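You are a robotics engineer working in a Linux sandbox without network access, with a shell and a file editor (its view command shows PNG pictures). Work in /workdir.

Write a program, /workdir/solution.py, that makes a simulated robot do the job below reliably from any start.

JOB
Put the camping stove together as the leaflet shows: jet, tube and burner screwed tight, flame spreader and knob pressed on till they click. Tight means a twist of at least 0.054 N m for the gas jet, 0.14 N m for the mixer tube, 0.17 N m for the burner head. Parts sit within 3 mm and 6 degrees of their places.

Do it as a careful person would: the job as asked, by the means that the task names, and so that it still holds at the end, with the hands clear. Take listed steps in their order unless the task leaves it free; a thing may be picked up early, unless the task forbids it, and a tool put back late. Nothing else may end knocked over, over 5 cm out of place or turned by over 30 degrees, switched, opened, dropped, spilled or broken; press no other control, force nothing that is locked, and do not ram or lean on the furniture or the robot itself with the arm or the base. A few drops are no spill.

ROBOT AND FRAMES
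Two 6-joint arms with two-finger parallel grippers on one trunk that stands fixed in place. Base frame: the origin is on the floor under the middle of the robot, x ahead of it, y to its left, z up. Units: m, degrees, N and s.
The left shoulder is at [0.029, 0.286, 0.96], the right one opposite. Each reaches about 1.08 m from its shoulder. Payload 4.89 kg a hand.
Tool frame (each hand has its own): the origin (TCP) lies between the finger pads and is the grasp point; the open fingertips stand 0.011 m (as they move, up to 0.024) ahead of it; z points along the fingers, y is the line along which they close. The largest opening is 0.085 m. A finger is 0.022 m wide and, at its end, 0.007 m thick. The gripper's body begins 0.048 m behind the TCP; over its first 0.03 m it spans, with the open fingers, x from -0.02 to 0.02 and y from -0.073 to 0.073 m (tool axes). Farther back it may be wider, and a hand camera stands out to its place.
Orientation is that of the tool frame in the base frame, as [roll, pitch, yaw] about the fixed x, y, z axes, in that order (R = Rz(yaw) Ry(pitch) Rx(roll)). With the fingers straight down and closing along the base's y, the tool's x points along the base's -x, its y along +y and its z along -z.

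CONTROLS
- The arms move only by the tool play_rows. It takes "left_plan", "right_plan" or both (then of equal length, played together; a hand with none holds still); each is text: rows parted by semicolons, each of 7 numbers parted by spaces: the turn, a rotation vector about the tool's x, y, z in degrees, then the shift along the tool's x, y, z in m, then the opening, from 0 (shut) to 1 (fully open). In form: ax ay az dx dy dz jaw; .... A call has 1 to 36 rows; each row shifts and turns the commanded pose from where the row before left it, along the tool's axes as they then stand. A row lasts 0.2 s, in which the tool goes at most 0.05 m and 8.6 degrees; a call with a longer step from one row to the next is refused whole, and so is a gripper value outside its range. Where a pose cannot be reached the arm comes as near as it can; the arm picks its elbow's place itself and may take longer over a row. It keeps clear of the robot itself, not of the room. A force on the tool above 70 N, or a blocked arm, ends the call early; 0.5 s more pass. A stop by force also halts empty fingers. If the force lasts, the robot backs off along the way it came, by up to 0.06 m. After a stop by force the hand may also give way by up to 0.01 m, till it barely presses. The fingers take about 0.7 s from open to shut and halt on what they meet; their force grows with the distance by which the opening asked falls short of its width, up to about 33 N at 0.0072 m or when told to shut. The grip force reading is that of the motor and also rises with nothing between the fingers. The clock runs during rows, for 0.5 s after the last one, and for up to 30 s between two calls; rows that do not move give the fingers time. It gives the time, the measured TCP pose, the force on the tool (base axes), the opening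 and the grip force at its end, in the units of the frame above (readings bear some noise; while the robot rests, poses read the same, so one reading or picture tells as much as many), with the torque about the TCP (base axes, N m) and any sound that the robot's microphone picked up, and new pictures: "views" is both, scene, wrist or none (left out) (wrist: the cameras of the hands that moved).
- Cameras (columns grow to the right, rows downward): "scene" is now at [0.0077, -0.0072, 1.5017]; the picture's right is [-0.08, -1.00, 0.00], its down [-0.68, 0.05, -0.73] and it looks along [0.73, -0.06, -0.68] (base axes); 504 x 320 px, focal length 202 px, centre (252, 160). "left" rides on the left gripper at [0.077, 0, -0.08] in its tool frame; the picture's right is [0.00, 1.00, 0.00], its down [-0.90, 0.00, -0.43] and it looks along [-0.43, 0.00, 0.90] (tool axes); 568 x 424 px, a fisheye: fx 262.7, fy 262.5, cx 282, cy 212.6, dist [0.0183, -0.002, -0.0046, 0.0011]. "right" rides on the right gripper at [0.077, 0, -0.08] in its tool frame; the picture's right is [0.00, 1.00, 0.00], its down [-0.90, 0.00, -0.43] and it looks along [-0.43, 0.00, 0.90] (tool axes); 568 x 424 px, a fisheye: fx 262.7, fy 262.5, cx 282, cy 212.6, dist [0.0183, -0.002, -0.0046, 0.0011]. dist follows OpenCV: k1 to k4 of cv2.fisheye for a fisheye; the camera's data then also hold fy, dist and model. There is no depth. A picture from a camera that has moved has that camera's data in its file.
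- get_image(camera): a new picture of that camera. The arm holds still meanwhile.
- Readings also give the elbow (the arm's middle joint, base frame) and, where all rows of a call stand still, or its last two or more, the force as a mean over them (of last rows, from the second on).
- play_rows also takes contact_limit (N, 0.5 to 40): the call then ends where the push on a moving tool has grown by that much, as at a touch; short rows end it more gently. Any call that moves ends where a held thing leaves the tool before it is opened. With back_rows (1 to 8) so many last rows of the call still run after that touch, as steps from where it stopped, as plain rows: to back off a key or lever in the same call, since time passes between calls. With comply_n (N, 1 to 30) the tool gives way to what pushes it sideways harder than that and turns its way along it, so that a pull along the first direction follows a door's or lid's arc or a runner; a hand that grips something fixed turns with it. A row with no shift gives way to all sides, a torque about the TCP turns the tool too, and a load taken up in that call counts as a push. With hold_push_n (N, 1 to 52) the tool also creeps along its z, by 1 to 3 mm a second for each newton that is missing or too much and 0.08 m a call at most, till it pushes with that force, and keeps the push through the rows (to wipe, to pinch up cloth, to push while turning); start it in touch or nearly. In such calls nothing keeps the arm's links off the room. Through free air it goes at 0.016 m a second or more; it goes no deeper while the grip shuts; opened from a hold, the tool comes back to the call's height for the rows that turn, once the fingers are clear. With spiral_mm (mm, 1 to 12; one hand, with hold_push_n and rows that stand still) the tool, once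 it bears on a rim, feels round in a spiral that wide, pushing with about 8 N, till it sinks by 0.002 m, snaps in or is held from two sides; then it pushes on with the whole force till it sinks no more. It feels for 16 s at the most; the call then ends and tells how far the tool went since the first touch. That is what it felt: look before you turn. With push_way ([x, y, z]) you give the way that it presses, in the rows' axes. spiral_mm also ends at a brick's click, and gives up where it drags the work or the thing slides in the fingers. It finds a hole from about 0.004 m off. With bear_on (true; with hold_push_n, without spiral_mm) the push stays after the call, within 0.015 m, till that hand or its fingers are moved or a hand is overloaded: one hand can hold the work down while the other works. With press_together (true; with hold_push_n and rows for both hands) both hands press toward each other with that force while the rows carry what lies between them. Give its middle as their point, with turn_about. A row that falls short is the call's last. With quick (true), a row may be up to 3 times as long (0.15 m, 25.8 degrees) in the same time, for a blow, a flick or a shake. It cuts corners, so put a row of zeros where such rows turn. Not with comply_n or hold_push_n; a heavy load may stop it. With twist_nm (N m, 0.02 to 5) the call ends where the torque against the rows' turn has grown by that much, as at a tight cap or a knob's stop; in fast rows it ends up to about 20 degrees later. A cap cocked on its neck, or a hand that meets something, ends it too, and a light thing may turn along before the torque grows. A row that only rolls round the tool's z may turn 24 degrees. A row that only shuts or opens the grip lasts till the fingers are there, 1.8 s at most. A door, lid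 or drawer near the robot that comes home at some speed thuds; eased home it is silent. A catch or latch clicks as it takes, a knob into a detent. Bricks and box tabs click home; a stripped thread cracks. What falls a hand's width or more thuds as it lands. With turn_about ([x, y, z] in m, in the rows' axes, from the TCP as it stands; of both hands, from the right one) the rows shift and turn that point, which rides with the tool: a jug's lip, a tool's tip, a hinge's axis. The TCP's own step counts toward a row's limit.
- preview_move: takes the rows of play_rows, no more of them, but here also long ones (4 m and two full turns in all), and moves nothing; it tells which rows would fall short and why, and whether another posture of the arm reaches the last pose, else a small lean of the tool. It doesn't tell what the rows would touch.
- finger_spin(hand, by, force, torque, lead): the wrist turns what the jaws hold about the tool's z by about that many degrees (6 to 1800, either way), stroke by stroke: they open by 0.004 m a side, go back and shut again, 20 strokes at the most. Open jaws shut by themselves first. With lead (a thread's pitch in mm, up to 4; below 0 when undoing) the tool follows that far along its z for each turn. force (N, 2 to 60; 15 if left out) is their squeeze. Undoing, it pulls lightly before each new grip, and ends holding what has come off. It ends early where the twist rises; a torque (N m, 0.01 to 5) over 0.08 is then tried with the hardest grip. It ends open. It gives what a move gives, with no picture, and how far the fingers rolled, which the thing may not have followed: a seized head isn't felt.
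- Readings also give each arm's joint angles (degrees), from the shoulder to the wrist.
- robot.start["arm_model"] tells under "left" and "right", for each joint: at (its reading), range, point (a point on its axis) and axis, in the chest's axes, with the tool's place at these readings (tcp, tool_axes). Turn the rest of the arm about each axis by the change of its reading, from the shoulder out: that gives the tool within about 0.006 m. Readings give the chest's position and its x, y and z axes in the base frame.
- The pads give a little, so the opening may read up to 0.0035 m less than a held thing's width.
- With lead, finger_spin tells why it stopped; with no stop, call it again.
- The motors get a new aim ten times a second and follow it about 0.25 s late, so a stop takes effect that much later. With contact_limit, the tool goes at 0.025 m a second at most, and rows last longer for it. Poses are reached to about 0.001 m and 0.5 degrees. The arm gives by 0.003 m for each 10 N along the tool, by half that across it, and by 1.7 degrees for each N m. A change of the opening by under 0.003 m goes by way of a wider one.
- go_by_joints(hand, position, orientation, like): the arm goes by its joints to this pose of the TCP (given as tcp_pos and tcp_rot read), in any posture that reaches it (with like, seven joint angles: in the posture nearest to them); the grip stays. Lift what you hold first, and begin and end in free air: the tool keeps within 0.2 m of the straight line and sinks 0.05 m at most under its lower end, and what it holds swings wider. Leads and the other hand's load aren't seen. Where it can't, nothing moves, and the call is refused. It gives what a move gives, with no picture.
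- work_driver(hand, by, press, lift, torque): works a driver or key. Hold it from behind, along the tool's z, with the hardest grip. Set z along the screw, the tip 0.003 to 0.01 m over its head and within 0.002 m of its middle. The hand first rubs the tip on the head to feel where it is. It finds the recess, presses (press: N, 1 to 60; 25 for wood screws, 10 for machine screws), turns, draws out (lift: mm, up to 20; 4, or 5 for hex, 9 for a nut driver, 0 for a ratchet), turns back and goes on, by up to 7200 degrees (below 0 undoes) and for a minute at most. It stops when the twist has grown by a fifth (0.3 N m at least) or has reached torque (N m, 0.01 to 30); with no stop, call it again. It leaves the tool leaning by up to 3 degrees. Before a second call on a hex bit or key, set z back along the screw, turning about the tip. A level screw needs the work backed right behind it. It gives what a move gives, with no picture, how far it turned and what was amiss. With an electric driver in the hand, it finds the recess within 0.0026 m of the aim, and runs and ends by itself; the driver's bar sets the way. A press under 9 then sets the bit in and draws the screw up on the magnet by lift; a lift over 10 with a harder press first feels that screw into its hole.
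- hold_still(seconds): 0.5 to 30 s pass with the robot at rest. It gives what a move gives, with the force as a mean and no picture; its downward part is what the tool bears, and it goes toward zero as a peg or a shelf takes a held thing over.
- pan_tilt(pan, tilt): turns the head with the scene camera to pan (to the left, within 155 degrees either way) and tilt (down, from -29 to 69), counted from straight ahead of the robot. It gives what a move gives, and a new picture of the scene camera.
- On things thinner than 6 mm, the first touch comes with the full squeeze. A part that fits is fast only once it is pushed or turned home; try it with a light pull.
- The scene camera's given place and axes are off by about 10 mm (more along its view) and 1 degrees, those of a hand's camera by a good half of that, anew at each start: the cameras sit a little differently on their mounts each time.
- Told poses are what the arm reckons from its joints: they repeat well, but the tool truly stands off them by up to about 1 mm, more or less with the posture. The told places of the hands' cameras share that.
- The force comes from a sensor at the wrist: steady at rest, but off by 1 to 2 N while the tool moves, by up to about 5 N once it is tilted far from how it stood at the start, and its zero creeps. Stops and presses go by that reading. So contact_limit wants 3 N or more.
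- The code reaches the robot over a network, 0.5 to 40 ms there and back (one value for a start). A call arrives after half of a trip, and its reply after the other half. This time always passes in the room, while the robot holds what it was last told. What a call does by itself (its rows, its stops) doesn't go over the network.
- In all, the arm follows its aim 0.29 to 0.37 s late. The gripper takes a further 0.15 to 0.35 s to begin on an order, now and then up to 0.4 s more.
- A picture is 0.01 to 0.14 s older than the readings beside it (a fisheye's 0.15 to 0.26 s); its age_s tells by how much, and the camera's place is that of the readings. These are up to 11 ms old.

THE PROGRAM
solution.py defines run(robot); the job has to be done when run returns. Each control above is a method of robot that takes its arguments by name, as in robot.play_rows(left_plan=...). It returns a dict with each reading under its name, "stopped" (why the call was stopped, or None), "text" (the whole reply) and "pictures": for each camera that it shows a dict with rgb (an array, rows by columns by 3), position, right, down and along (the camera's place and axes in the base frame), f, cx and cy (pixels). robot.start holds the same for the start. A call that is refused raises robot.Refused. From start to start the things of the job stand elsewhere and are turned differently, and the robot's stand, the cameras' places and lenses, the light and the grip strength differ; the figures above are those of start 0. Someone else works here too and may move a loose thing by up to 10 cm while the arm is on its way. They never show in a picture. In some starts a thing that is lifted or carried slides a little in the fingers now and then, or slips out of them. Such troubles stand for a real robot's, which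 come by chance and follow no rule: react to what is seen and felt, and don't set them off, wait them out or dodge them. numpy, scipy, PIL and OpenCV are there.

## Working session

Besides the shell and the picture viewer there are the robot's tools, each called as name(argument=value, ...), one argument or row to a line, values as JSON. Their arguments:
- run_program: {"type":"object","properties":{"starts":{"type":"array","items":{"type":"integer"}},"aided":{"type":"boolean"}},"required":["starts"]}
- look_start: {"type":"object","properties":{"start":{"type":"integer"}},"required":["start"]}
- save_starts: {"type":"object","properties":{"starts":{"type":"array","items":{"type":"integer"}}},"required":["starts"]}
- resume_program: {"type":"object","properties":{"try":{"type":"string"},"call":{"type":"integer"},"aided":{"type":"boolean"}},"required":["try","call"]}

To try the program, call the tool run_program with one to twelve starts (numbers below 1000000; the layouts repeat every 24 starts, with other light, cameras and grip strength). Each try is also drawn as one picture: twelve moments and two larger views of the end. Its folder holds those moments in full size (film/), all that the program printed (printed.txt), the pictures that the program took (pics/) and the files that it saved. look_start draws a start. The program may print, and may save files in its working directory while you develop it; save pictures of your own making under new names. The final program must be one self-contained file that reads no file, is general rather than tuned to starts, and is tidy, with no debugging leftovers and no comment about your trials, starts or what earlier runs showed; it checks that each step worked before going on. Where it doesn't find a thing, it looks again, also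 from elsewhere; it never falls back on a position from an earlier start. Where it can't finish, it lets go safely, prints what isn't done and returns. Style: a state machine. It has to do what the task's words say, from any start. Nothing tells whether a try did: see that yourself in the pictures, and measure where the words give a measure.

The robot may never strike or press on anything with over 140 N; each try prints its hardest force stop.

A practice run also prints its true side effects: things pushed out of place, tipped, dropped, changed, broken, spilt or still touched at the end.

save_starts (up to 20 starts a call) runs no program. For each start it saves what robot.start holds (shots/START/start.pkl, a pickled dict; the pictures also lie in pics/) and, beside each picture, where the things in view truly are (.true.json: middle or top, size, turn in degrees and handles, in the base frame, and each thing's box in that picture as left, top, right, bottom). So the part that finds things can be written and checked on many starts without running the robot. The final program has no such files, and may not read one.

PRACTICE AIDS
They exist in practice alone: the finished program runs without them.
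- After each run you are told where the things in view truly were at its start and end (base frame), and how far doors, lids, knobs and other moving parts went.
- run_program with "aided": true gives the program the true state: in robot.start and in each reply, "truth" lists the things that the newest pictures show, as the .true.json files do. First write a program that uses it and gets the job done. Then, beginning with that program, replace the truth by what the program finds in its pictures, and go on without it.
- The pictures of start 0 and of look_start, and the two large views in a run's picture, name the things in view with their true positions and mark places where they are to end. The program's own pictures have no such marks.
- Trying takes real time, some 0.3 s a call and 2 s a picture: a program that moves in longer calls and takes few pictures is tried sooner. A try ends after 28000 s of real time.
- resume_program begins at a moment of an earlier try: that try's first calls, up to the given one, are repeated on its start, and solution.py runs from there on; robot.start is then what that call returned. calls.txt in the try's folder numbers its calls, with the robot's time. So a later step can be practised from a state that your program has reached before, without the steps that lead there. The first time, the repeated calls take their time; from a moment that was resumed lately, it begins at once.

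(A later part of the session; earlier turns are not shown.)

```bash
cd /workdir/dev; cat see.py
```

```text
# ---------------------------------------------------------------- finding things

BENCH_HEIGHT = 0.75
BENCH_X, BENCH_Y = (0.48, 1.2), (-0.6, 0.6)


def bench_grid(cell, z):
    x, y = np.meshgrid(np.arange(*BENCH_X, cell), np.arange(*BENCH_Y, cell), indexing='ij')
    return np.stack([x, y, np.full_like(x, z)], axis=-1)


def view_weights(views, grid):
    """Each view's share in the points of a grid; the nearest views count most."""
    weights = np.float32([view.shows(grid) / np.linalg.norm(grid - view.eye, axis=-1) ** 2 for view in views])
    return weights / (weights.sum(axis=0) + 1e-6)


def warmth_from_above(views, grid):
    return sum(weight * warmth(view.tone(view.project(grid))) for weight, view in zip(view_weights(views, grid), views))


def best_match(image, grid, pattern):
    """Where on the bench a pattern, given as a function of x and y, fits a top view best."""
    window = np.moveaxis(np.mgrid[-64:65, -64:65], 0, -1) * (grid[1, 0, 0] - grid[0, 0, 0])
    best = -np.inf, None, None
    for yaw in np.arange(-40, 41, 1.5):
        kernel = pattern(*np.moveaxis(window @ spin(yaw)[:2, :2], -1, 0))
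        kernel = (kernel > 0) / np.sum(kernel > 0) - (kernel < 0) / np.sum(kernel < 0)
        score = cv2.filter2D(image, -1, np.float32(kernel))
        if score.max() > best[0]:
            best = score.max(), grid[np.unravel_index(score.argmax(), score.shape)], spin(yaw)
    return best


def find_board(views):
    """The kit's board: a grey rectangle with wood all round it."""
    def pattern(x, y):
        outside = np.maximum(np.abs(x) - MAT_HALF[0], np.abs(y) - MAT_HALF[1])
        return outside * (np.abs(outside) < 0.03)

    grid = bench_grid(0.005, BENCH_HEIGHT)
    score, p, R = best_match(warmth_from_above(views, grid), grid, pattern)
    return Thing(MAT, p, R) if score > 0.15 else None


def find_leaflet(views, board):
    """The foot of the leaflet: white paper behind a strip of wood."""
    grid = bench_grid(0.004, board.p[2] - BOARD_THICKNESS)
    paper = ramp(warmth_from_above(views, grid), 0.5, 0.3) * (board.local(grid)[..., 0] > 0.13)
    _, p, R = best_match(paper, grid, lambda x, y: np.where((x > 0) & (np.abs(y) < 0.21), 1, -1) * (np.abs(x) < 0.014) * (np.abs(y) < 0.24))
    return Thing(LEAFLET, p, R)


def calibrate(views, board):
    """Finds where one camera truly sits on its hand; gives the board as that hand sees it."""
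    mount, fingers = views[0].mount, Thing(OPEN_FINGERS)
    mat = Thing(MAT, board.p, board.R)
    spots = mat.world(lifted(np.mgrid[-0.11:0.11:0.02, -0.23:0.23:0.02].reshape(2, -1).T, 0))
    mount.grey = mount.grey * np.median(np.vstack([view.tone(view.project(spots))[view.shows(spots)] for view in views]), axis=0)
    level = [0.002, 0.002, 0.005, 0.002, 0.002, 0.003]
    sights = [(view, mat, False) for view in views] + [(view, fingers, True) for view in views]
    adjust({mount: [0.005] * 6, mat: level}, sights, (4, 3, 2))
    pegs, base = Thing(PEGS, mat.p, mat.R), Thing(BASE, mat.world(np.array([0.005, 0, 0])), mat.R)
    sights += [(view, thing, False) for view in views for thing in (pegs, base)]
    adjust({mount: [0.005] * 6, mat: level, pegs: level, base: level}, sights, (3, 2, 2))
    return mat


def likeness(material, view, tone, grid, board):
    """How much a view's colours at a grid of points look like a material and unlike what lies behind, from 0 to 1."""
    red, blue = np.log(tone[..., 0] / tone[..., 1]), np.log(tone[..., 2] / tone[..., 1])
    light = np.log(tone.mean(axis=-1))
    if material == 'brass':
        return ramp(-blue - 0.5 * red, 0.35, 0.6) * ramp(red, 0.8, 0.6)
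    if material == 'red':
        return ramp(red + 0.3 * blue, 0.3, 0.7)
    if material == 'blue':
        return ramp(blue - red, 0.3, 0.8)
    if material == 'black':
        return ramp(light, -0.55, -1.0) * ramp(np.abs(red - blue), 0.7, 0.4)
    plain = ramp(red - blue, 0.52, 0.3) * ramp(red - blue, -0.15, -0.05)
    rays = grid - view.eye
    behind = view.eye + rays * (board.p[2] - view.eye[2]) / np.minimum(rays[..., 2:], -MM)
    on_mat = np.all(np.abs(board.local(behind)[..., :2]) < MAT_HALF + 2 * MM, axis=-1)
    if material == 'white':
        return plain * np.where(on_mat, ramp(red - blue, 0.03, 0.1), 1) * ramp(light, -0.35, 0.1)
    blur = 2 * MM / np.linalg.norm(grid[1, 0] - grid[0, 0])
    busy = cv2.GaussianBlur(np.abs(light - cv2.GaussianBlur(light, (0, 0), blur)), (0, 0), blur)
    busy = cv2.erode(cv2.dilate(busy, disc(round(blur))), disc(round(2.4 * blur)))
    return plain * np.where(on_mat, np.maximum(ramp(red - blue, 0.03, 0.1), ramp(busy, 0.02, 0.05)), 1) * ramp(light, -1.2, -0.8)


class Window:
    """A square of cells that faces an eye. Its features: edge direction (two channels) and likeness."""

    def __init__(self, eye, centre, cell, size):
        self.eye, self.centre, self.cell, self.size = eye, centre, cell, size
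        self.axes, self.distance = axes_along(unit(centre - eye)), np.linalg.norm(centre - eye)

    def cells(self, points):
        q = (points - self.eye) @ self.axes
        return q[..., :2] / q[..., 2:] * self.distance / self.cell + self.size / 2

    def read(self, view, material, board):
        steps = (np.arange(2 * self.size) + 0.5 - self.size) * self.cell / 2
        grid = self.centre + steps[:, None, None] * self.axes[:, 0] + steps[:, None] * self.axes[:, 1]
        tone = view.tone(view.project(grid))
        features = np.dstack([grain(tone, self.cell / 2 * view.focal[0] / self.distance), likeness(material, view, tone, grid, board)])
        return cv2.resize(np.float32(features * view.shows(grid)[..., None]), (self.size,) * 2, interpolation=cv2.INTER_AREA)

    def draw(self, thing):
        """What `read` should give for a thing, weighted so that their product is a score."""
        def splat(points, weights=None):
            return np.histogram2d(*self.cells(points).T, 2 * self.size, [(0, self.size)] * 2, weights=weights)[0]

        points, tangents = thing.shape.edges(thing.local(self.eye), self.cell / 2)
        run = self.cells(thing.world(points + tangents * self.cell / 2)) - self.cells(thing.world(points))
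        twice = (run @ (1, 1j)) ** 2 / (np.linalg.norm(run, axis=1) + 1e-9)
        edges = cv2.GaussianBlur(np.dstack([splat(thing.world(points), part) for part in (twice.real, twice.imag)]), (0, 0), 1.3)
        inside = cv2.morphologyEx(np.float32(splat(thing.skin(round(self.cell / 2, 4))) > 0), cv2.MORPH_CLOSE, np.ones((3, 3)))
        around = cv2.dilate(inside, disc(6)) - inside
        colour = inside - around * inside.sum() / around.sum()
        features = np.dstack([edges / np.linalg.norm(edges), 0.6 * colour / np.linalg.norm(colour)])
        return cv2.resize(np.float32(features), (self.size,) * 2, interpolation=cv2.INTER_AREA) / 8


CELLS_TO_RIM, PATTERN_SIZE = 11, 28
DIRECTIONS = np.array([spin(turn) @ spin(tilt, 'y') @ UP for tilt in range(0, 181, 9)
                       for turn in np.linspace(0, 360, int(40 * np.sin(np.radians(tilt))) + 1, endpoint=False)])


@cache
def patterns(part):
    """How a part looks with its axis along each of the DIRECTIONS, in a window's axes."""
    window = Window(-0.2 * UP, np.zeros(3), part.span / CELLS_TO_RIM, PATTERN_SIZE)
    drawn, result = {}, []
    for axis in DIRECTIONS:
        tilt, turn = round(np.degrees(np.arccos(axis[2]))), bearing(axis)
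        if tilt not in drawn:
            drawn[tilt] = window.draw(part.posed(np.zeros(3), window.axes @ spin(tilt, 'y') @ UP))
        turned = cv2.warpAffine(drawn[tilt], cv2.getRotationMatrix2D((PATTERN_SIZE / 2 - 0.5,) * 2, turn, 1), (PATTERN_SIZE,) * 2)
        result.append((turned @ spin(2 * turn).T).ravel())
    return np.float32(result)


def best_views(views, point, count):
    """The nearest views that show the space round a point."""
    cloud = point + 0.015 * DIRECTIONS[::20]
    return sorted((view for view in views if view.shows(cloud).mean() > 0.6),
                  key=lambda view: np.linalg.norm(view.eye - point) / view.shows(cloud).mean())[:count]


def search(part, views, spot, radius, board):
    """Likely poses of a part near a spot, with its lowest point at that height or up to a board's thickness under it."""
    cell = part.span / CELLS_TO_RIM
    table, drop = spot[2] - BOARD_THICKNESS, part.drop(DIRECTIONS)
    sideways, heights = np.arange(-radius, radius, cell), np.arange(drop.min() - MM, drop.max() + 0.015, max(cell, 0.0015))
    middles = np.stack(np.meshgrid(spot[0] + sideways, spot[1] + sideways, table + heights), axis=-1).reshape(-1, 3)
    total = np.zeros((len(DIRECTIONS), len(middles)), np.float32)
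    for view in views:
        shifts = 2 * int((radius + 0.008) / cell) + 1
        window = Window(view.eye, middles.mean(axis=0), cell, PATTERN_SIZE + shifts - 1)
        patches = np.lib.stride_tricks.sliding_window_view(window.read(view, part.material, board), (PATTERN_SIZE, PATTERN_SIZE, 3))
        scores = patterns(part)[np.argmax(DIRECTIONS @ window.axes @ DIRECTIONS.T, axis=1)] @ patches.reshape(shifts ** 2, -1).T
        total += scores[:, np.clip(np.int32(np.round(window.cells(middles) - PATTERN_SIZE / 2)), 0, shifts - 1) @ (shifts, 1)]
    total *= np.abs(middles[:, 2] - drop[:, None] - table - 0.0065) < 0.0085
    best, found = total.max(axis=1), []
    while len(found) < 6:
        k = best.argmax()
        found.append((best[k] / len(views), part.posed(middles[total[k].argmax()], DIRECTIONS[k])))
        best[DIRECTIONS @ DIRECTIONS[k] > 0.85] = -1
    return found


def score(thing, views, board):
    """How well the pictures bear out a thing's place."""
    windows = [Window(view.eye, thing.middle, thing.shape.span / CELLS_TO_RIM / 1.5, 42) for view in views]
    return np.mean([np.sum(w.read(view, thing.shape.material, board) * w.draw(thing)) / 1.5 for w, view in zip(windows, views)])


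def clashes(thing, other):
    """Whether a part can't be there, because another thing is."""
    if other.shape.material == thing.shape.material and thing.shape is not JET:
        if np.linalg.norm(thing.middle - other.middle) < max(thing.shape.radius, other.shape.radius):
            return True
    return other.shape.holds(other.local(thing.skin(2 * MM))).mean() > 0.12


class TopView:
    """The table round the board as some views show it."""

    CELL = 0.002

    def __init__(self, views, board):
        self.views, self.board = views, board
        self.grid = board.p + np.moveaxis(np.mgrid[-0.28:0.24:self.CELL, -0.48:0.48:self.CELL, 0:1:1], 0, -1)[:, :, 0]
        tones = [view.tone(view.project(self.grid)) for view in views]
        self.layers = list(zip(views, tones, view_weights(views, self.grid)))
        wood = np.uint8(sum(weight * warmth(tone) for _, tone, weight in self.layers) > 0.45)
        wood[np.all(np.abs(board.local(self.grid)[..., :2]) < MAT_HALF + 0.006, axis=-1)] = 1
        pieces = cv2.connectedComponents(cv2.morphologyEx(wood, cv2.MORPH_OPEN, np.ones((7, 7))))[1]
        outline = cv2.convexHull(cv2.findNonZero(np.uint8(pieces == pieces[tuple(self.cells(board.p))])))
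        self.table = cv2.fillConvexPoly(np.zeros_like(wood), outline, 1) * (sum(weight > 0 for _, _, weight in self.layers) > 1)

    def cells(self, points):
        return np.clip(np.int32((points[..., :2] - self.grid[0, 0, :2]) / self.CELL + 0.5), 0, np.subtract(self.grid.shape[:2], 1))

    def candidates(self, part, others):
        """Spots where the colours suggest a part."""
        like = sum(weight * likeness(part.material, view, tone, self.grid, self.board) for view, tone, weight in self.layers)
        taken = np.zeros_like(self.table)
        for other in others:
            taken[tuple(self.cells(other.skin(4 * MM if other.shape is LEAFLET else 2 * MM)).T)] = 1
        free = self.table * (1 - cv2.dilate(cv2.morphologyEx(taken, cv2.MORPH_CLOSE, np.ones((7, 7))), np.ones((3, 3))))
        inner, outer = (cv2.GaussianBlur(like * free, (0, 0), size * part.radius / self.CELL) for size in (0.7, 1.6))
        peaks, spots = (inner - outer) * free, []
        while len(spots) < 10 and peaks.max() > 0.03:
            spots.append(self.grid[np.unravel_index(peaks.argmax(), peaks.shape)])
            peaks[np.linalg.norm(self.grid - spots[-1], axis=-1) < 0.012 + part.radius] = 0
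        return spots


def ground(board, points):
    """The height of the board or the table under points."""
    on_board = np.all(np.abs(board.local(points)[..., :2]) < BOARD_HALF, axis=-1)
    return board.p[2] - BOARD_THICKNESS * ~on_board


def resting(part, spot, tilt=0, way=0):
    axis = spin(way) @ spin(tilt, 'y') @ UP
    return part.posed(spot + part.drop(axis) * UP, axis)


def refine(thing, views, board):
    """Fits a guess to the pictures, freely and as it would rest on level ground; gives the better fit after its score."""
    part = thing.shape
    fits = [(0, *fitted(thing, views, [0.003] * 3 + [0.15] * 3, (3, 2, 2)))]
    for tilt, bonus in ((0, 0.025), (part.lying, 0.015), (180, 0.005)):
        if abs(angle_between(thing.axis, UP) - tilt) < 30:
            level = resting(part, np.append(thing.middle[:2], ground(board, thing.middle)), tilt, bearing(thing.axis))
            fits.append((bonus, *fitted(level, views, [0.003, 0.003, 0.0007, FIXED, FIXED, 0.15], (4, 3, 2, 2))))
    return best_of([(score(fit, views, board) + bonus + 0.4 * (share - 0.35), fit) for bonus, fit, share in fits])


def polish(fit, views, board):
    """Tries the neighbours of a tilted part's fit, till none is better."""
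    while fit[1] and abs(fit[1].axis[2]) < 0.999:
        value, thing = fit
        starts = [thing.moved(shift=way * 2 * MM) for way in (*thing.R.T, *-thing.R.T)]
        starts += [thing.moved(turn=way * 7, about=thing.middle) for way in (*thing.R.T[:2], *-thing.R.T[:2])]
        fit = best_of([fit] + [refine(start, views, board) for start in starts])
        if fit[0] < value + 0.01:
            break
    return fit


def guesses(part, spots, views, board, others):
    """Fitted places for a part near these (spot, radius) pairs, after their scores."""
    rough = []
    for spot, radius in spots:
        seen = best_views(views, spot, 6)
        if len(seen) > 1:
            found = [(value, thing, seen) for value, thing in search(part, seen, spot, radius, board)]
            rough += [guess for guess in found if guess[0] > 0.75 * found[0][0] and not any(clashes(guess[1], other) for other in others)]
    least = 0.6 * max([0.2] + [value for value, _, _ in rough])
    return [refine(thing, seen, board) for value, thing, seen in sorted(rough, key=lambda guess: -guess[0])[:16] if value > least]


def laid_flat(thing, spot, way):
    """A fallen support on level ground, with the same face up and its head this way from the spot."""
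    R = spin(way) @ spin(90, 'y') @ spin(np.copysign(90, thing.R[2, 1]))
    return Thing(FALLEN_SUPPORT, spot + SUPPORT.width / 2 * UP - R @ SUPPORT.middle, R)


def refine_fallen(thing, views, board):
    """Fits a fallen support to the pictures, as flat on the ground if it nearly is; gives it after its share of edges."""
    free, share = fitted(thing, views, [0.003] * 3 + [0.1] * 3, (4, 3, 3, 2, 2, 2))
    flat = laid_flat(free, np.append(free.middle[:2], ground(board, free.middle)), bearing(free.axis))
    points = free.skin(4 * MM)
    if np.abs(points - flat.skin(4 * MM)).max() < 3 * MM:
        return share + 0.02, fitted(flat, views, [0.003, 0.003, FIXED, FIXED, FIXED, 0.05], (2, 2))[0]
    return share - 0.2 * np.any(points[:, 2] < ground(board, points) - 4 * MM), free


def fallen_supports(views, board, spot, reach):
    """Places of supports that lie within reach (x, y) of a spot, flat or propped up, after their scores."""
    cell, rise, margin, levels = 2 * MM, 3 * MM, 32, 22
    size, corner = np.int32(2 * np.array(reach) / cell), np.append(spot[:2] - reach, board.p[2] - BOARD_THICKNESS + rise / 2)
    grid = corner + np.moveaxis(np.mgrid[-margin:size[0] + margin, -margin:size[1] + margin, 0:1], 0, -1)[:, :, 0] * cell
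    layers = []     # for each height and each way that an edge may run, how clearly the pictures have one
    for level in (grid + k * rise * UP for k in range(levels)):
        edges = sum(weight[..., None] * grain(view.tone(view.project(level))) for weight, view in zip(view_weights(views, level), views))
        edges = cv2.GaussianBlur(np.float32(edges), (0, 0), 0.9)
        layers.append([np.minimum(edges @ np.float32(heading(2 * way)[:2]), 0.25) for way in range(0, 180, 15)])
    rim, runs = (np.insert(np.vstack(rows), 1, 0, axis=1) for rows in zip(*[(p, b - a) for a, b in PLATE.sides for p in along(a, b, 7)]))
    best, which, tried = np.zeros(size), np.zeros(size, int), []
    for yaw, pitch, roll in product(range(0, 360, 5), range(74, 107, 8), (65, 90, 115, 245, 270, 295)):
        R = spin(yaw) @ spin(pitch, 'y') @ spin(roll)
        points = (rim * MM - SUPPORT.middle) @ R.T
        drop = -points[:, 2].min()
        marks = np.column_stack([(points[:, 2] + drop) / rise, bearing(runs @ R.T) / 15, points[:, :2] / cell + margin]).round().astype(int)
        for lowest in range(9) if drop < MM else (0, 4):
            total = sum(layers[min(lowest + k, levels - 1)][way % 12][i:i + size[0], j:j + size[1]] for k, way, i, j in marks) / len(rim)
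            better = total > best
            best[better], which[better] = total[better], len(tried)
            tried.append((lowest * rise + drop, R))
    found = []
    while len(found) < 20 and best.max() > 0:
        i, j = np.unravel_index(best.argmax(), size)
        height, R = tried[which[i, j]]
        thing = Thing(FALLEN_SUPPORT, corner + (i * cell, j * cell, height) - R @ SUPPORT.middle, R)
        if seen := best_views(views, thing.middle, 6):
            share, thing = refine_fallen(thing, seen, board)
            found.append((share + 3 * (best.max() - 0.2), thing))
        best[max(i - 3, 0):i + 4, max(j - 3, 0):j + 4] = 0
    return found


def standing(thing, views):
    """How well the pictures bear out a support in a holder or a slot, where it has some play."""
    return max(fitted(thing, views, [0.5 * MM] * 3 + [0.04] * 3, reaches)[1] for reaches in ((3, 2, 2), (8, 5, 3, 2, 2)))


def in_hand(held, views):
    """Where a part sits between the pads: as it was taken, unless the pictures show that it has slid."""
    if held.shape is SUPPORT:
        return held
    down = -UP @ views[-1].hand.R
    starts = [held.moved(way * 3 * MM) for way in (0, down, 2 * down, 3 * down, *np.outer((1, -1), (1, 0, 0)))]
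    starts += [held.moved(turn=(0, turn, 0), about=held.middle) for turn in (-20, -10, 10, 20)]
    fits = [fitted(start, views, [MM, 0.3 * MM, MM, 0.005, 0.08, 0.005], (3, 2, 2), held=True) for start in starts]
    share, seen = best_of([(share + 0.08 * (k == 0), thing) for k, (thing, share) in enumerate(fits)])
    if share < 0.2:
        raise Trouble(f'the {held.shape.name} sits askew in the hand')
    slipped = np.linalg.norm(seen.p - held.p) > 2 * MM or angle_between(seen.axis, held.axis) > 4
    return seen if slipped or held.shape is FALLEN_SUPPORT else held


class Bench:
    """What is known of the table: the board with its fixtures, the stove so far, and where each step's part lies."""

    SEARCH_ORDER = (COLLAR, KNOB, GUARD, WICK), (DISH, BURNER), (SPREADER, TUBE), (JET,)

    def __init__(self, board, leaflet):
        self.board, self.stove, self.done = board, None, ()
        self.mishaps = []   # poses of the tool at which this step went wrong
        self.refuted = []   # places where this step's part was looked for in vain
        self.fixtures = [leaflet, board.carry(Thing(PEGS)), board.carry(Thing(HOLDERS))]
        self.holders = [board.carry(Thing(SUPPORT, place * MM)) for place in HOLDER_PLACES]
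        self.loose = dict(zip(STEPS[-3:], self.holders))

    def things(self, but=None):
        return [*self.fixtures, self.stove, *(thing for step, thing in self.loose.items() if step is not but)]

    def terrain(self, but=None):
        return Terrain(self.board, self.things(but), self.mishaps)

    def mark_done(self, step):
        self.done += (step,)
        self.stove = self.stove.carry(Thing(stove_shape(self.done)))
        self.loose.pop(step)
        self.mishaps, self.refuted = [], []

    def find_stove(self, views):
        """Looks all over the board for the base: a dark star."""
        def pattern(x, y):
            return np.where(BASE.holds(np.dstack([x, y, np.full_like(x, 6 * MM)])), 1, -1) * (np.hypot(x, y) < 0.09)

        grid = bench_grid(0.002, self.board.p[2] + 0.01)
        light = sum(weight * view.tone(view.project(grid)).mean(axis=-1) for weight, view in zip(view_weights(views, grid), views))
        _, p, R = best_match(ramp(light, 0.9, 0.5) * (ground(self.board, grid) == self.board.p[2]), grid, pattern)
        self.stove = Thing(stove_shape(self.done), np.append(p[:2], self.board.p[2]), R)
        self.refit_stove(best_views(views, self.stove.p + 0.02 * UP, 6), reach=0.016)

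    def refit_stove(self, views, reach=0.01):
        self.stove.p[2] = self.board.p[2]
        stove, share = fitted(slid(self.stove, views, reach, 9), views, [0.003, 0.003, 0.0004, FIXED, FIXED, 0.05], (3, 2, 2))
        if share < 0.19:
            raise Trouble('the stove is not where it was')
        self.stove = stove

    def under(self, thing):
        """The spot at which to search for a thing."""
        return np.append(thing.middle[:2], max(thing.skin(2 * MM)[:, 2].min() + 0.004, self.board.p[2]))

    def refit(self, step, views, doubt):
        """Finds a part's place exactly, in close views; tells whether it is there. With each doubt, less will do."""
        thing = self.loose[step]
        if thing.shape is SUPPORT:
            value, seen = standing(thing, views), thing
        elif thing.shape is FALLEN_SUPPORT:
            near = [thing] + [guess for _, guess in fallen_supports(views, self.board, thing.middle, (0.016, 0.016))]
            value, seen = best_of([refine_fallen(guess, views, self.board) for guess in near])
        else:
            value, seen = polish(best_of(guesses(step.part, [(self.under(thing), 0.012)], views, self.board, self.things(step))), views, self.board)
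        if value < max(0.54 - 0.05 * doubt, 0.4) * thing.shape.usual:
            self.refuted.append(thing.middle)
            return False
        self.loose[step] = step.part.posed(seen.middle, -seen.axis) if step.part in (WICK, COLLAR) and seen.axis[2] < 0 else seen
        return True

    def still_there(self, thing, view):
        """Whether a last picture bears out a part's place, as far as it shows it."""
        if not thing.shape.round or view.shows(thing.skin(3 * MM)).mean() < 0.5:
            return True
        return score(thing, [view], self.board) > 0.45 * thing.shape.usual

    def is_placed(self, step):
        """Whether a part that was looked for as loose is on its place."""
        thing = self.stove.see(self.loose[step])
        off = min(np.linalg.norm(thing.middle - step.place(height).middle) for height in (step.seat, step.loose))
        tilt = angle_between(thing.axis, np.sign(thing.axis[2]) * UP if step.part in (WICK, COLLAR) else UP)
        return off < 2.5 * MM and tilt < 6 and (step.part.round or thing.R[:, 0] @ heading(step.way) < 0)

    def is_seated(self, step, place, views, doubt):
        """Whether close views show a part at this place on the stove. With each doubt, less will do."""
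        shape = Shape(*step.part.solids, covers=[solid.placed(place.see(self.stove)) for solid in self.stove.shape.bulk])
        goal = Thing(shape, place.p, place.R)
        fits = [fitted(goal.moved(rise * MM * UP), views, [0.7 * MM, 0.7 * MM, MM, 0.03, 0.03, 0.02], (3, 2, 2))
                for rise in ((0,) if step.part in (JET, SUPPORT) else (0, 4, 8))]
        seen = best_of([(share + 0.02 * (k == 0), thing) for k, (thing, share) in enumerate(fits)])[1]
        least = max(0.64 - 0.04 * doubt, 0.45) * step.usual
        return (np.linalg.norm(seen.p - goal.p) < 2.7 * MM and angle_between(seen.axis, UP) < 5
                and score(Thing(step.part, seen.p, seen.R), views, self.board) > least)

    def spots_on_stove(self, part):
        """Spots for a part that has fallen on the stove or against it."""
        skin, spots = self.stove.skin(4 * MM), []
        for spot in self.stove.world(lifted(np.mgrid[-4:5, -4:5].reshape(2, -1).T * 0.022, 0)):
            near = skin[np.linalg.norm((skin - spot)[:, :2], axis=1) < part.radius + 0.012]
            if len(near):
                spots += [np.append(spot[:2], z) for z in np.arange(spot[2], near[:, 2].max() + 0.013, 0.015)]
        return spots

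    def misgiving(self, thing):
        return 0.08 * sum(np.linalg.norm(thing.middle - place) < 0.01 for place in self.refuted)

    def find_supports(self, views):
        """Looks for the supports that are still loose: in the holders and the slots, and then all over the table."""
        steps, found = STEPS[len(self.done):], []
        for stand in self.holders + [self.stove.carry(step.place(step.seat)) for step in steps]:
            seen = best_views(views, stand.middle, 6)
            value, thing = best_of([(standing(thing, seen), thing) for thing in (stand, stand.moved(turn=180 * UP)) if seen])
            if value > 0.19:
                found.append((value + 0.1, thing))
        if len(found) < len(steps) or self.refuted:
            found += fallen_supports(views, self.board, self.board.p, (0.24, 0.44))
        things = []
        for value, thing in sorted(found, key=lambda guess: self.misgiving(guess[1]) - guess[0]):
            if value > 0.12 and len(things) < len(steps) and all(np.linalg.norm(thing.middle - other.middle) > 0.015 for other in things):
                things.append(thing)
        slot = self.stove.carry(steps[0].place(steps[0].seat))
        self.loose = dict(zip(steps, sorted(things, key=lambda thing: np.linalg.norm(thing.middle - slot.middle))))

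    def find_parts(self, views, strayed):
        """Looks all over the table for the round parts that are still loose; for that of `strayed` also on the stove."""
        top, before = TopView(views, self.board), self.loose
        self.loose = {step: thing for step, thing in before.items() if not step.part.round}
        for group in self.SEARCH_ORDER:
            found, others = [], self.things()
            for step in STEPS:
                if step.part in group and step not in self.done:
                    spots = top.candidates(step.part, others) + ([self.under(before[step])] if step in before else [])
                    spots = [(spot, 0.012) for spot in spots + (self.spots_on_stove(step.part) if step is strayed else [])]
                    spots += [(self.under(other), 0.02) for other in others if step.part is JET and other.shape in (DISH, GUARD)]
                    for value, thing in guesses(step.part, spots, views, self.board, others):
                        found.append((value / step.part.usual - self.misgiving(thing), step, thing))
            for value, step, thing in sorted(found, key=lambda guess: -guess[0]):
                if value > 0.35 and step not in self.loose and not any(clashes(thing, other) for other in self.things()):
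                    self.loose[step] = thing
```

```bash
cd /workdir/dev; cat plan.py; cat build.sh; cat ex.sh
```

```text
# ---------------------------------------------------------------- planning

HOVER = 0.035
STEEPEST = 66
FAIR_COST = 10


@cache
def hand_points(*openings):
    """Points on the fingertips, on the fingers and on the rest of the hand, over these openings (mm)."""
    ends, fingers = [], []
    for opening in openings:
        skin = np.vstack([piece.skin(3 * MM) for piece in gripper_pieces(opening)[:2]])
        near_end = skin[:, 2] > finger_reach(opening * MM) - MM
        ends.append(skin[near_end])
        fingers.append(skin[~near_end][::2])
    return np.vstack(ends), np.vstack(fingers), np.vstack([piece.skin(10 * MM) for piece in (WRIST, *gripper_pieces(max(openings))[2:])])


class Terrain:
    """The heights of all that stands on the table, widened by various margins."""

    CORNER, SIZE = np.array([0.4, -0.7]), np.array([1000, 1400])

    def __init__(self, board, things, mishaps):
        self.board, self.mishaps = board, mishaps
        heights = np.full(self.SIZE, board.p[2] - BOARD_THICKNESS, np.float32)
        outline = board.world(lifted(np.array(box(-1, 1, -1, 1)) * BOARD_HALF, 0))
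        cv2.fillConvexPoly(heights, np.column_stack(self.cells(outline)[::-1]), board.p[2])
        for thing in things:
            points = thing.skin(3 * MM if thing.shape is LEAFLET else MM)
            np.maximum.at(heights, self.cells(points), points[:, 2])
        self.bare = cv2.morphologyEx(heights, cv2.MORPH_CLOSE, disc(2)) + 0.0004
        self.snug = cv2.dilate(self.bare, disc(1)) + 0.0004
        self.close = cv2.dilate(self.snug, disc(1)) + 0.0004
        self.ample = cv2.dilate(self.close, disc(6)) + 0.003
        self.wide = np.kron(cv2.dilate(self.ample[::10, ::10], disc(6)), np.ones((10, 10), np.float32))

    def cells(self, points):
        cells = np.clip(np.int32((points[..., :2] - self.CORNER) / MM + 0.5), 0, self.SIZE - 1)
        return cells[..., 0], cells[..., 1]

    def over(self, heights, at, points):
        """How high the lowest of some points of the tool is over the heights, for one pose or many."""
        points = points @ np.swapaxes(at.R, -1, -2) + at.p[..., None, :]
        return np.min(points[..., 2] - heights[self.cells(points)], axis=-1, initial=np.inf)

    def over_wrist(self, arm, at):
        joints = arm.wrist_joints(at)
        return np.min(joints[..., 2] - self.wide[self.cells(joints)], axis=0) - 0.07

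    def within(self, arm, at):
        """Whether the forearm stays over the table or within the robot's breadth: there may be a wall beside them."""
        return arm.sign * arm.wrist_joints(at)[2, ..., 1] < max(arm.sign * self.board.p[1] + 0.55, 0.5)

    def headroom(self, arm, at, opening, load=None):
        """How far the arm's end, with its load, could sink before it comes near anything."""
        points = [*hand_points(round(opening / MM)), *([load.skin(4 * MM)] if load else [])]
        return np.minimum(self.over(self.ample, at, np.vstack(points)), self.over_wrist(arm, at))


def axis_grasps(part):
    """Ways to take a part with its axis between the pads, after their costs."""
    tip, (low, high) = finger_reach(part.width), part.band
    line = along(low * UP, high * UP, 0.5 * MM)
    skin = part.skin(2 * MM)
    wider = skin[np.abs(skin[:, 1]) > part.width / 2 + 0.6 * MM]
    for lean in (*range(-170, -60, 10), *range(-60, 61, 4), *range(70, 181, 10)):
        R = spin(lean, 'y') @ np.diag([-1, 1, -1])
        for aside, deeper in product(np.array([0, -3, 3, -6, 6, -9, 9, -11.5, 11.5]) * MM, np.array([-6, -4.5, -3, -2, -1, 0, 1, 2, 4, 6]) * MM):
            at = pose((low + high) / 2 * UP - R @ (aside, 0, tip - (high - low) / 2 - deeper), R)
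            on_line, on_wider = at.local(line), at.local(wider)
            within = np.minimum(0.011 - np.abs(on_line[:, 0]), tip - on_line[:, 2])
            held = np.mean(ramp(within, 0, 0.0002 + 0.002 * abs(R[2, 0])))
            if held * (high - low) > 0.003 and not np.any((np.abs(on_wider[:, 0]) < 0.012) & (on_wider[:, 2] < tip + MM)):
                for turn in (0,) if part.round else (0, 180):
                    yield 3 * (1 - held) + abs(aside) / 0.008 + abs(deeper) / 0.015 + min(abs(lean), 60) / 40, at.moved(turn=turn * UP, about=0)


def edge_grasps(part):
    """Ways to pinch the leg of a fallen support edge to edge with the corners of the pads, after their costs."""
    for face, side, lean, height, depth in product((1, -1), (1, -1), range(-30, 56, 5), np.linspace(*part.band, 6), (0, 2, 4)):
        y, z = np.array([side, 0, 0]), spin(face * lean, 'x') @ (0, -face, 0)
        R = np.column_stack([np.cross(y, z), y, z])
        corner = (-0.011 * np.sign(face * R[1, 0]), 0, finger_reach(part.width))
        yield 1 - depth / 4 + abs(lean) / 40 + abs(height - 0.055) / 0.05, pose((-2 * MM, -face * depth * MM, height) - R @ corner, R)


@cache
def grasps(part):
    """The costs of the ways to take a part, and the tool's poses for them in the part's frame."""
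    costs, poses = zip(*(edge_grasps if part is FALLEN_SUPPORT else axis_grasps)(part))
    return np.array(costs), pose([at.p for at in poses], np.array([at.R for at in poses]))


def approach(at):
    """The way up between the pads."""
    return unit(UP - at.R[..., 1] * at.R[..., 2:, 1])


def hover(at, share=1):
    return pose(at.p + share * HOVER * approach(at), at.R)


def poses_round(thing, grasp):
    """The tool's poses for grasps, all round a thing."""
    turns = thing.R @ spin(np.arange(0, 360, 10 if thing.shape.round else 360))
    return pose(thing.p + np.einsum('tij,...j->...ti', turns, grasp.p), turns @ grasp.R[..., None, :, :])


def strain(arm, poses, terrain):
    """What poses cost an arm; infinite where it can't take them."""
    costs = np.full(poses.p.shape[:-1], np.inf)
    steep = angle_between(poses.axis, -UP) < STEEPEST
    at = poses[steep]
    slack, roll = np.minimum(arm.slack(at) - 0.004, arm.slack(hover(at))), np.abs(arm.roll(at))
    apart = np.minimum(*(np.linalg.norm(p[:, :2] - arm.home.p[:2] * (1, -1), axis=1) for p in (at.p, arm.wrist(at.p, at.axis)[0])))
    tilt = angle_between(at.axis, -UP)
    cost = tilt / 60 + (tilt / 50) ** 4 + np.abs(at.R[:, 2, 1]) * 2 + roll / 1000 + 0.3 * ramp(slack, 0.03, 0.005)
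    for mishap in terrain.mishaps:
        alike = np.einsum('nij,ij->n', at.R, mishap.R) > 2.7
        cost += 3 * alike * (np.linalg.norm(at.p - mishap.p, axis=1) < 0.06)
    clear = (apart > 0.3) & (terrain.over_wrist(arm, at) > 0) & terrain.within(arm, at)
    costs[steep] = np.where(clear & (slack > 0.005) & (roll < arm.MOST_ROLL), cost, np.inf)
    return costs


def crowding(part, poses, strains, terrain):
    """Adds to the strains of poses what the surroundings cost; also gives how wide the fingers may open at each."""
    def clear(chosen, room, tight, wide):
        ends, fingers, rest = hand_points(round(part.width / MM), round((part.width + 2 * room) / MM))
        for heights, points in ((tight, ends), (wide, rest), (tight, fingers)):
            for share in (0, 0.4):
                chosen = chosen[terrain.over(heights, hover(poses[chosen], share), points) > 0] if len(chosen) else chosen
        return chosen

    costs, openings = np.full(len(strains), np.inf), np.zeros(len(strains))
    possible = clear(np.flatnonzero(np.isfinite(strains)), 0.002, terrain.bare, terrain.bare)
    costs[possible], openings[possible] = strains[possible] + 5, part.width + 0.004
    for room, penalty, tight, wide in ((0.006, 0, terrain.close, terrain.ample), (0.003, 0.5, terrain.close, terrain.ample),
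                                       (0.003, 2, terrain.snug, terrain.close)):
        free = clear(possible, room, tight, wide)
        costs[free], openings[free] = strains[free] + penalty, part.width + 2 * room
        possible = np.setdiff1d(possible, free)
    return costs, openings


@dataclass
class Stop:
    """Where a thing is at one end of a move, the tool's pose there, and how wide the fingers may open."""

    thing: Thing
    at: Thing
    opening: float


@dataclass
class Move:
    """A way to take a thing from where it is to a goal; `socket` is the step whose place on the stove that is, if any."""

    cost: float
    arm: Arm
    pick: Stop
    put: Stop
    socket: Step = None


def plan_move(thing, goals, arms, terrain, favourite=None):
    """The best move of a thing to one of the goals, or None."""
    part, best = thing.shape, None
    costs, grasp = grasps(part)
    picks = poses_round(thing, grasp)
    for arm in arms:
        pick_strains = strain(arm, picks, terrain)
        for goal in goals:
            puts = poses_round(goal, grasp)
            put_strains = strain(arm, puts, terrain)
            fixed = costs + 0.3 * (arm is not favourite)
            bounds = fixed + pick_strains.min(axis=1) + put_strains.min(axis=1)
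            for k in np.argsort(bounds):
                if bounds[k] >= (best.cost - 0.05 if best else np.inf):
                    break
                pick_costs, pick_openings = crowding(part, picks[k], pick_strains[k], terrain)
                if np.isinf(pick_costs.min()):
                    continue
                put_costs, put_openings = crowding(part, puts[k], put_strains[k], terrain)
                totals = fixed[k] + pick_costs[:, None] + put_costs
                i, j = np.unravel_index(totals.argmin(), totals.shape)
                if totals[i, j] < (best.cost if best else np.inf):
                    best = Move(totals[i, j], arm, Stop(thing, picks[k, i], pick_openings[i]), Stop(goal, puts[k, j], put_openings[j]))
    return best


def free_spots(part, terrain, near, arms):
    """Places on the board with room for a part and the fingers; those close by and easy for both arms come first."""
    board = terrain.board
    spots = board.world(lifted(np.mgrid[-0.1:0.101:0.02, -0.22:0.221:0.02].reshape(2, -1).T, 0))
    rings = np.vstack([(part.span + 0.012) * share * heading(np.arange(0, 360, 15)) for share in (0.25, 0.5, 0.75, 1)])
    flat = np.all(np.abs(terrain.ample[terrain.cells(spots[:, None] + rings)] - board.p[2] - 0.004) < MM, axis=1)
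    spots = spots[flat]
    reach = np.min([arm.slack(arm.posed(spots + 0.06 * UP, -UP, 0)) for arm in arms], axis=0)
    cost = 4 * np.maximum(0.02 - reach, 0) + np.linalg.norm(spots - near, axis=1) + 2 * (terrain.wide[terrain.cells(spots)] - board.p[2])
    chosen = []
    for spot in spots[np.argsort(cost)]:
        if all(np.linalg.norm(spot - other) > 0.07 for other in chosen):
            chosen.append(spot)
    return chosen[:4]


def plan_by_way_of(thing, stands, goals, arms, terrain, favourite):
    """The first of two moves that take a thing to a stand and on to a goal, at the cost of the harder one; or None."""
    options = []
    for stand in stands:
        second = plan_move(stand, goals, arms, terrain)
        first = second and plan_move(thing, [stand], arms, terrain, favourite)
        if first:
            options.append((-first.cost - second.cost, replace(first, cost=max(first.cost, second.cost))))
    return best_of(options)[1]


def plan_set_down(thing, goal, arms, terrain, favourite, most):
    """A move that stands a round part on the board, or lays it there, and costs less than `most` with what follows."""
    part = thing.shape
    for spot in free_spots(part, terrain, thing.p, arms):
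        upright, lying = resting(part, spot), [resting(part, spot, part.lying, way) for way in range(0, 360, 60)]
        options = [plan_by_way_of(thing, [upright], [goal], arms, terrain, favourite)]
        if not options[0] or options[0].cost > FAIR_COST:
            options.append(plan_by_way_of(thing, lying, [goal if part is JET else upright], arms, terrain, favourite))
        move = min(filter(None, options), key=lambda option: option.cost, default=None)
        if move and move.cost < most - 1:
            return move
    return None


def plan_laying(thing, goals, arms, terrain, favourite):
    """A move that lays a fallen support where it can be taken to one of the goals, or None."""
    board = terrain.board
    spots = board.world(lifted(np.mgrid[-0.08:0.081:0.04, -0.2:0.201:0.04].reshape(2, -1).T, 0))
    places = [laid_flat(thing, spot, way) for spot in spots for way in range(0, 360, 30)]
    places = [place for place in places if np.abs(terrain.ample[terrain.cells(place.skin(4 * MM))] - board.p[2] - 0.004).max() < MM]
    return plan_by_way_of(thing, places[::len(places) // 40 + 1], goals, arms, terrain, favourite)


def plan_support(bench, step, arms, favourite):
    """The next move of a support: into its slot, or else to where the hand can take it another way."""
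    thing, goal, terrain = bench.loose[step], bench.stove.carry(step.place(step.loose)), bench.terrain(step)
    if move := plan_move(thing, [goal], arms, terrain, favourite):
        return replace(move, socket=step)
    stands = {bench.stove.carry(later.place(later.loose)): later for later in STEPS[STEPS.index(step) + 1:]}
    stands |= {holder.moved(turn=turn * UP): None for holder in bench.holders for turn in (0, 180)}
    free = [stand for stand in stands if all(other is thing or np.linalg.norm(other.p - stand.p) > 0.01 for other in bench.loose.values())]
    if move := plan_by_way_of(thing, free, [goal], arms, terrain, favourite):
        return replace(move, socket=stands[move.put.thing], cost=move.cost + FAIR_COST)
    if thing.shape is FALLEN_SUPPORT:
        move = plan_move(thing, free, arms, terrain, favourite) or plan_laying(thing, [goal, *free], arms, terrain, favourite)
    return move and replace(move, socket=stands.get(move.put.thing), cost=move.cost + 2 * FAIR_COST)


def choose_support(bench, step, arms, favourite):
    """Gives a step the support that is easiest to bring, or one that is already on the stove; gives its next move."""
    options, loose = [], bench.loose
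    for owner in loose:
        bench.loose = loose | {step: loose[owner], owner: loose[step]}
        if move := plan_support(bench, step, arms, favourite):
            options.append((FAIR_COST * (np.linalg.norm(loose[owner].p - bench.stove.p) < 0.07) - move.cost, bench.loose, move))
    _, bench.loose, move = max(options, key=lambda option: option[0], default=(0, loose, None))
    return move


def plan_strokes(thing, arms, terrain, favourite):
    """For screwing in a standing part: the arm, where a stroke starts and how many degrees it lasts; or None."""
    best = np.inf, None
    costs, grasp = grasps(thing.shape)
    poses = poses_round(thing, grasp)
    for arm in arms:
        strains = strain(arm, poses, terrain)
        fixed = costs + 0.3 * (arm is not favourite)
        bounds = fixed + strains.min(axis=1) + 0.5
        for k in np.argsort(bounds):
            if bounds[k] >= best[0]:
                break
            (cost, openings), rolls = crowding(thing.shape, poses[k], strains[k], terrain), arm.roll(poses[k])
            for first in np.flatnonzero(np.isfinite(cost)):
                ahead = (first - np.arange(31)) % 36
                count = np.argmin(np.append(np.isfinite(cost[ahead]) & (rolls[ahead] >= rolls[first]), False))
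                stroke = (count - 1) // 6 * 60
                total = fixed[k] + cost[ahead[:count]].mean() + 120 / stroke if stroke else np.inf
                if total < best[0]:
                    best = total, (arm, Stop(thing, poses[k, first], openings[ahead[:count]].min()), stroke)
    return best[1]


def viewpoint(arm, point, terrain):
    """A pose from which the open hand can roll round with its camera on a point, or None."""
    for way in (bearing(point - arm.shoulder), 60 * arm.sign):
        options = []
        for lean in range(0, 50, 6):
            z = spin(way) @ spin(-lean, 'y') @ -UP
            for back in np.arange(0.07, 0.22, 0.015):
                at = arm.posed(point - back * z, z, np.arange(-120, 121, 20))
                if arm.slack(at).min() > 0.012 and terrain.within(arm, at).all() and terrain.headroom(arm, at, FULL_OPENING).min() > 0.012:
                    options.append((-back - 0.0015 * lean, at[6]))
                    break
        if options:
            return best_of(options)[1]
    return None


def other_side(arm, at, load, terrain):
    """A pose for a second look: the wrist rolled far round, and raised as its load needs."""
    side = arm.posed(at.p, at.axis, arm.roll(at) - np.copysign(140, arm.roll(at)))
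    side = side.moved(max(0.008 - terrain.headroom(arm, side, load.shape.width, load), 0) * UP)
    return side if arm.slack(side) > 0.003 else at


def route(arm, goal, terrain, opening, load=None, step=0.035):
    """Poses that lead to a goal, passing low over what is in the way and leaning the tool where the arm is too short."""
    line = [arm.aim, *arm.line(arm.aim, goal, 0.012)]
    p, z, rolls = np.array([at.p for at in line]), np.array([at.axis for at in line]), np.array([arm.roll(at) for at in line])
    gone = np.cumsum([0, *(np.linalg.norm(np.diff(p[:, :2], axis=0), axis=1) + np.abs(np.diff(rolls)) * 0.001)])
    for _ in range(4):
        lack = np.maximum(0.014 - terrain.headroom(arm, arm.posed(p, z, rolls), opening, load), 0)
        slope = 0.7 * np.maximum(np.abs(gone - gone[:, None]) - 0.025, 0)
        p[:, 2] = np.maximum(p[:, 2], np.max(np.where(lack > 0, p[:, 2] + lack, 0) - slope, axis=1))
        for _ in range(3):
            short = np.maximum(0.004 - arm.slack(arm.posed(p, z, rolls)), 0)
            z = unit(z + (short / arm.WRIST_TO_TCP)[:, None] * heading(bearing(p - arm.shoulder)))
    corners = [arm.posed(*corner) for corner in zip(p, z, rolls)]
    poses = arm.line(arm.aim, corners[0], 0.02)
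    for corner, after in zip(corners[1:], [*corners[2:], None]):
        if not after or np.linalg.norm(after.p - poses[-1].p) > step or np.linalg.norm(turn_of(poses[-1].R.T @ after.R)) > 8.3:
            poses += arm.line(poses[-1], corner, step)
    return poses + poses[-1:] + arm.line(poses[-1], goal, 0.02)
cd /workdir/dev; cat head.py shapes.py kit.py view.py see.py motion.py plan.py job.py $1 > ../solution.py; python -m py_compile ../solution.py && wc -l ../solution.py
# usage: ex.sh RUN START FROMCALL TOCALL  -> log without the routine moves
awk -v a=$3 -v b=$4 '{ if (match($0,/#[0-9]+/)) n=substr($0,RSTART+1,RLENGTH-1)+0 } n>=a && n<=b' /workdir/runs/0$1_start$2/log.txt | grep -E -v '^  #' | cut -c1-190
```

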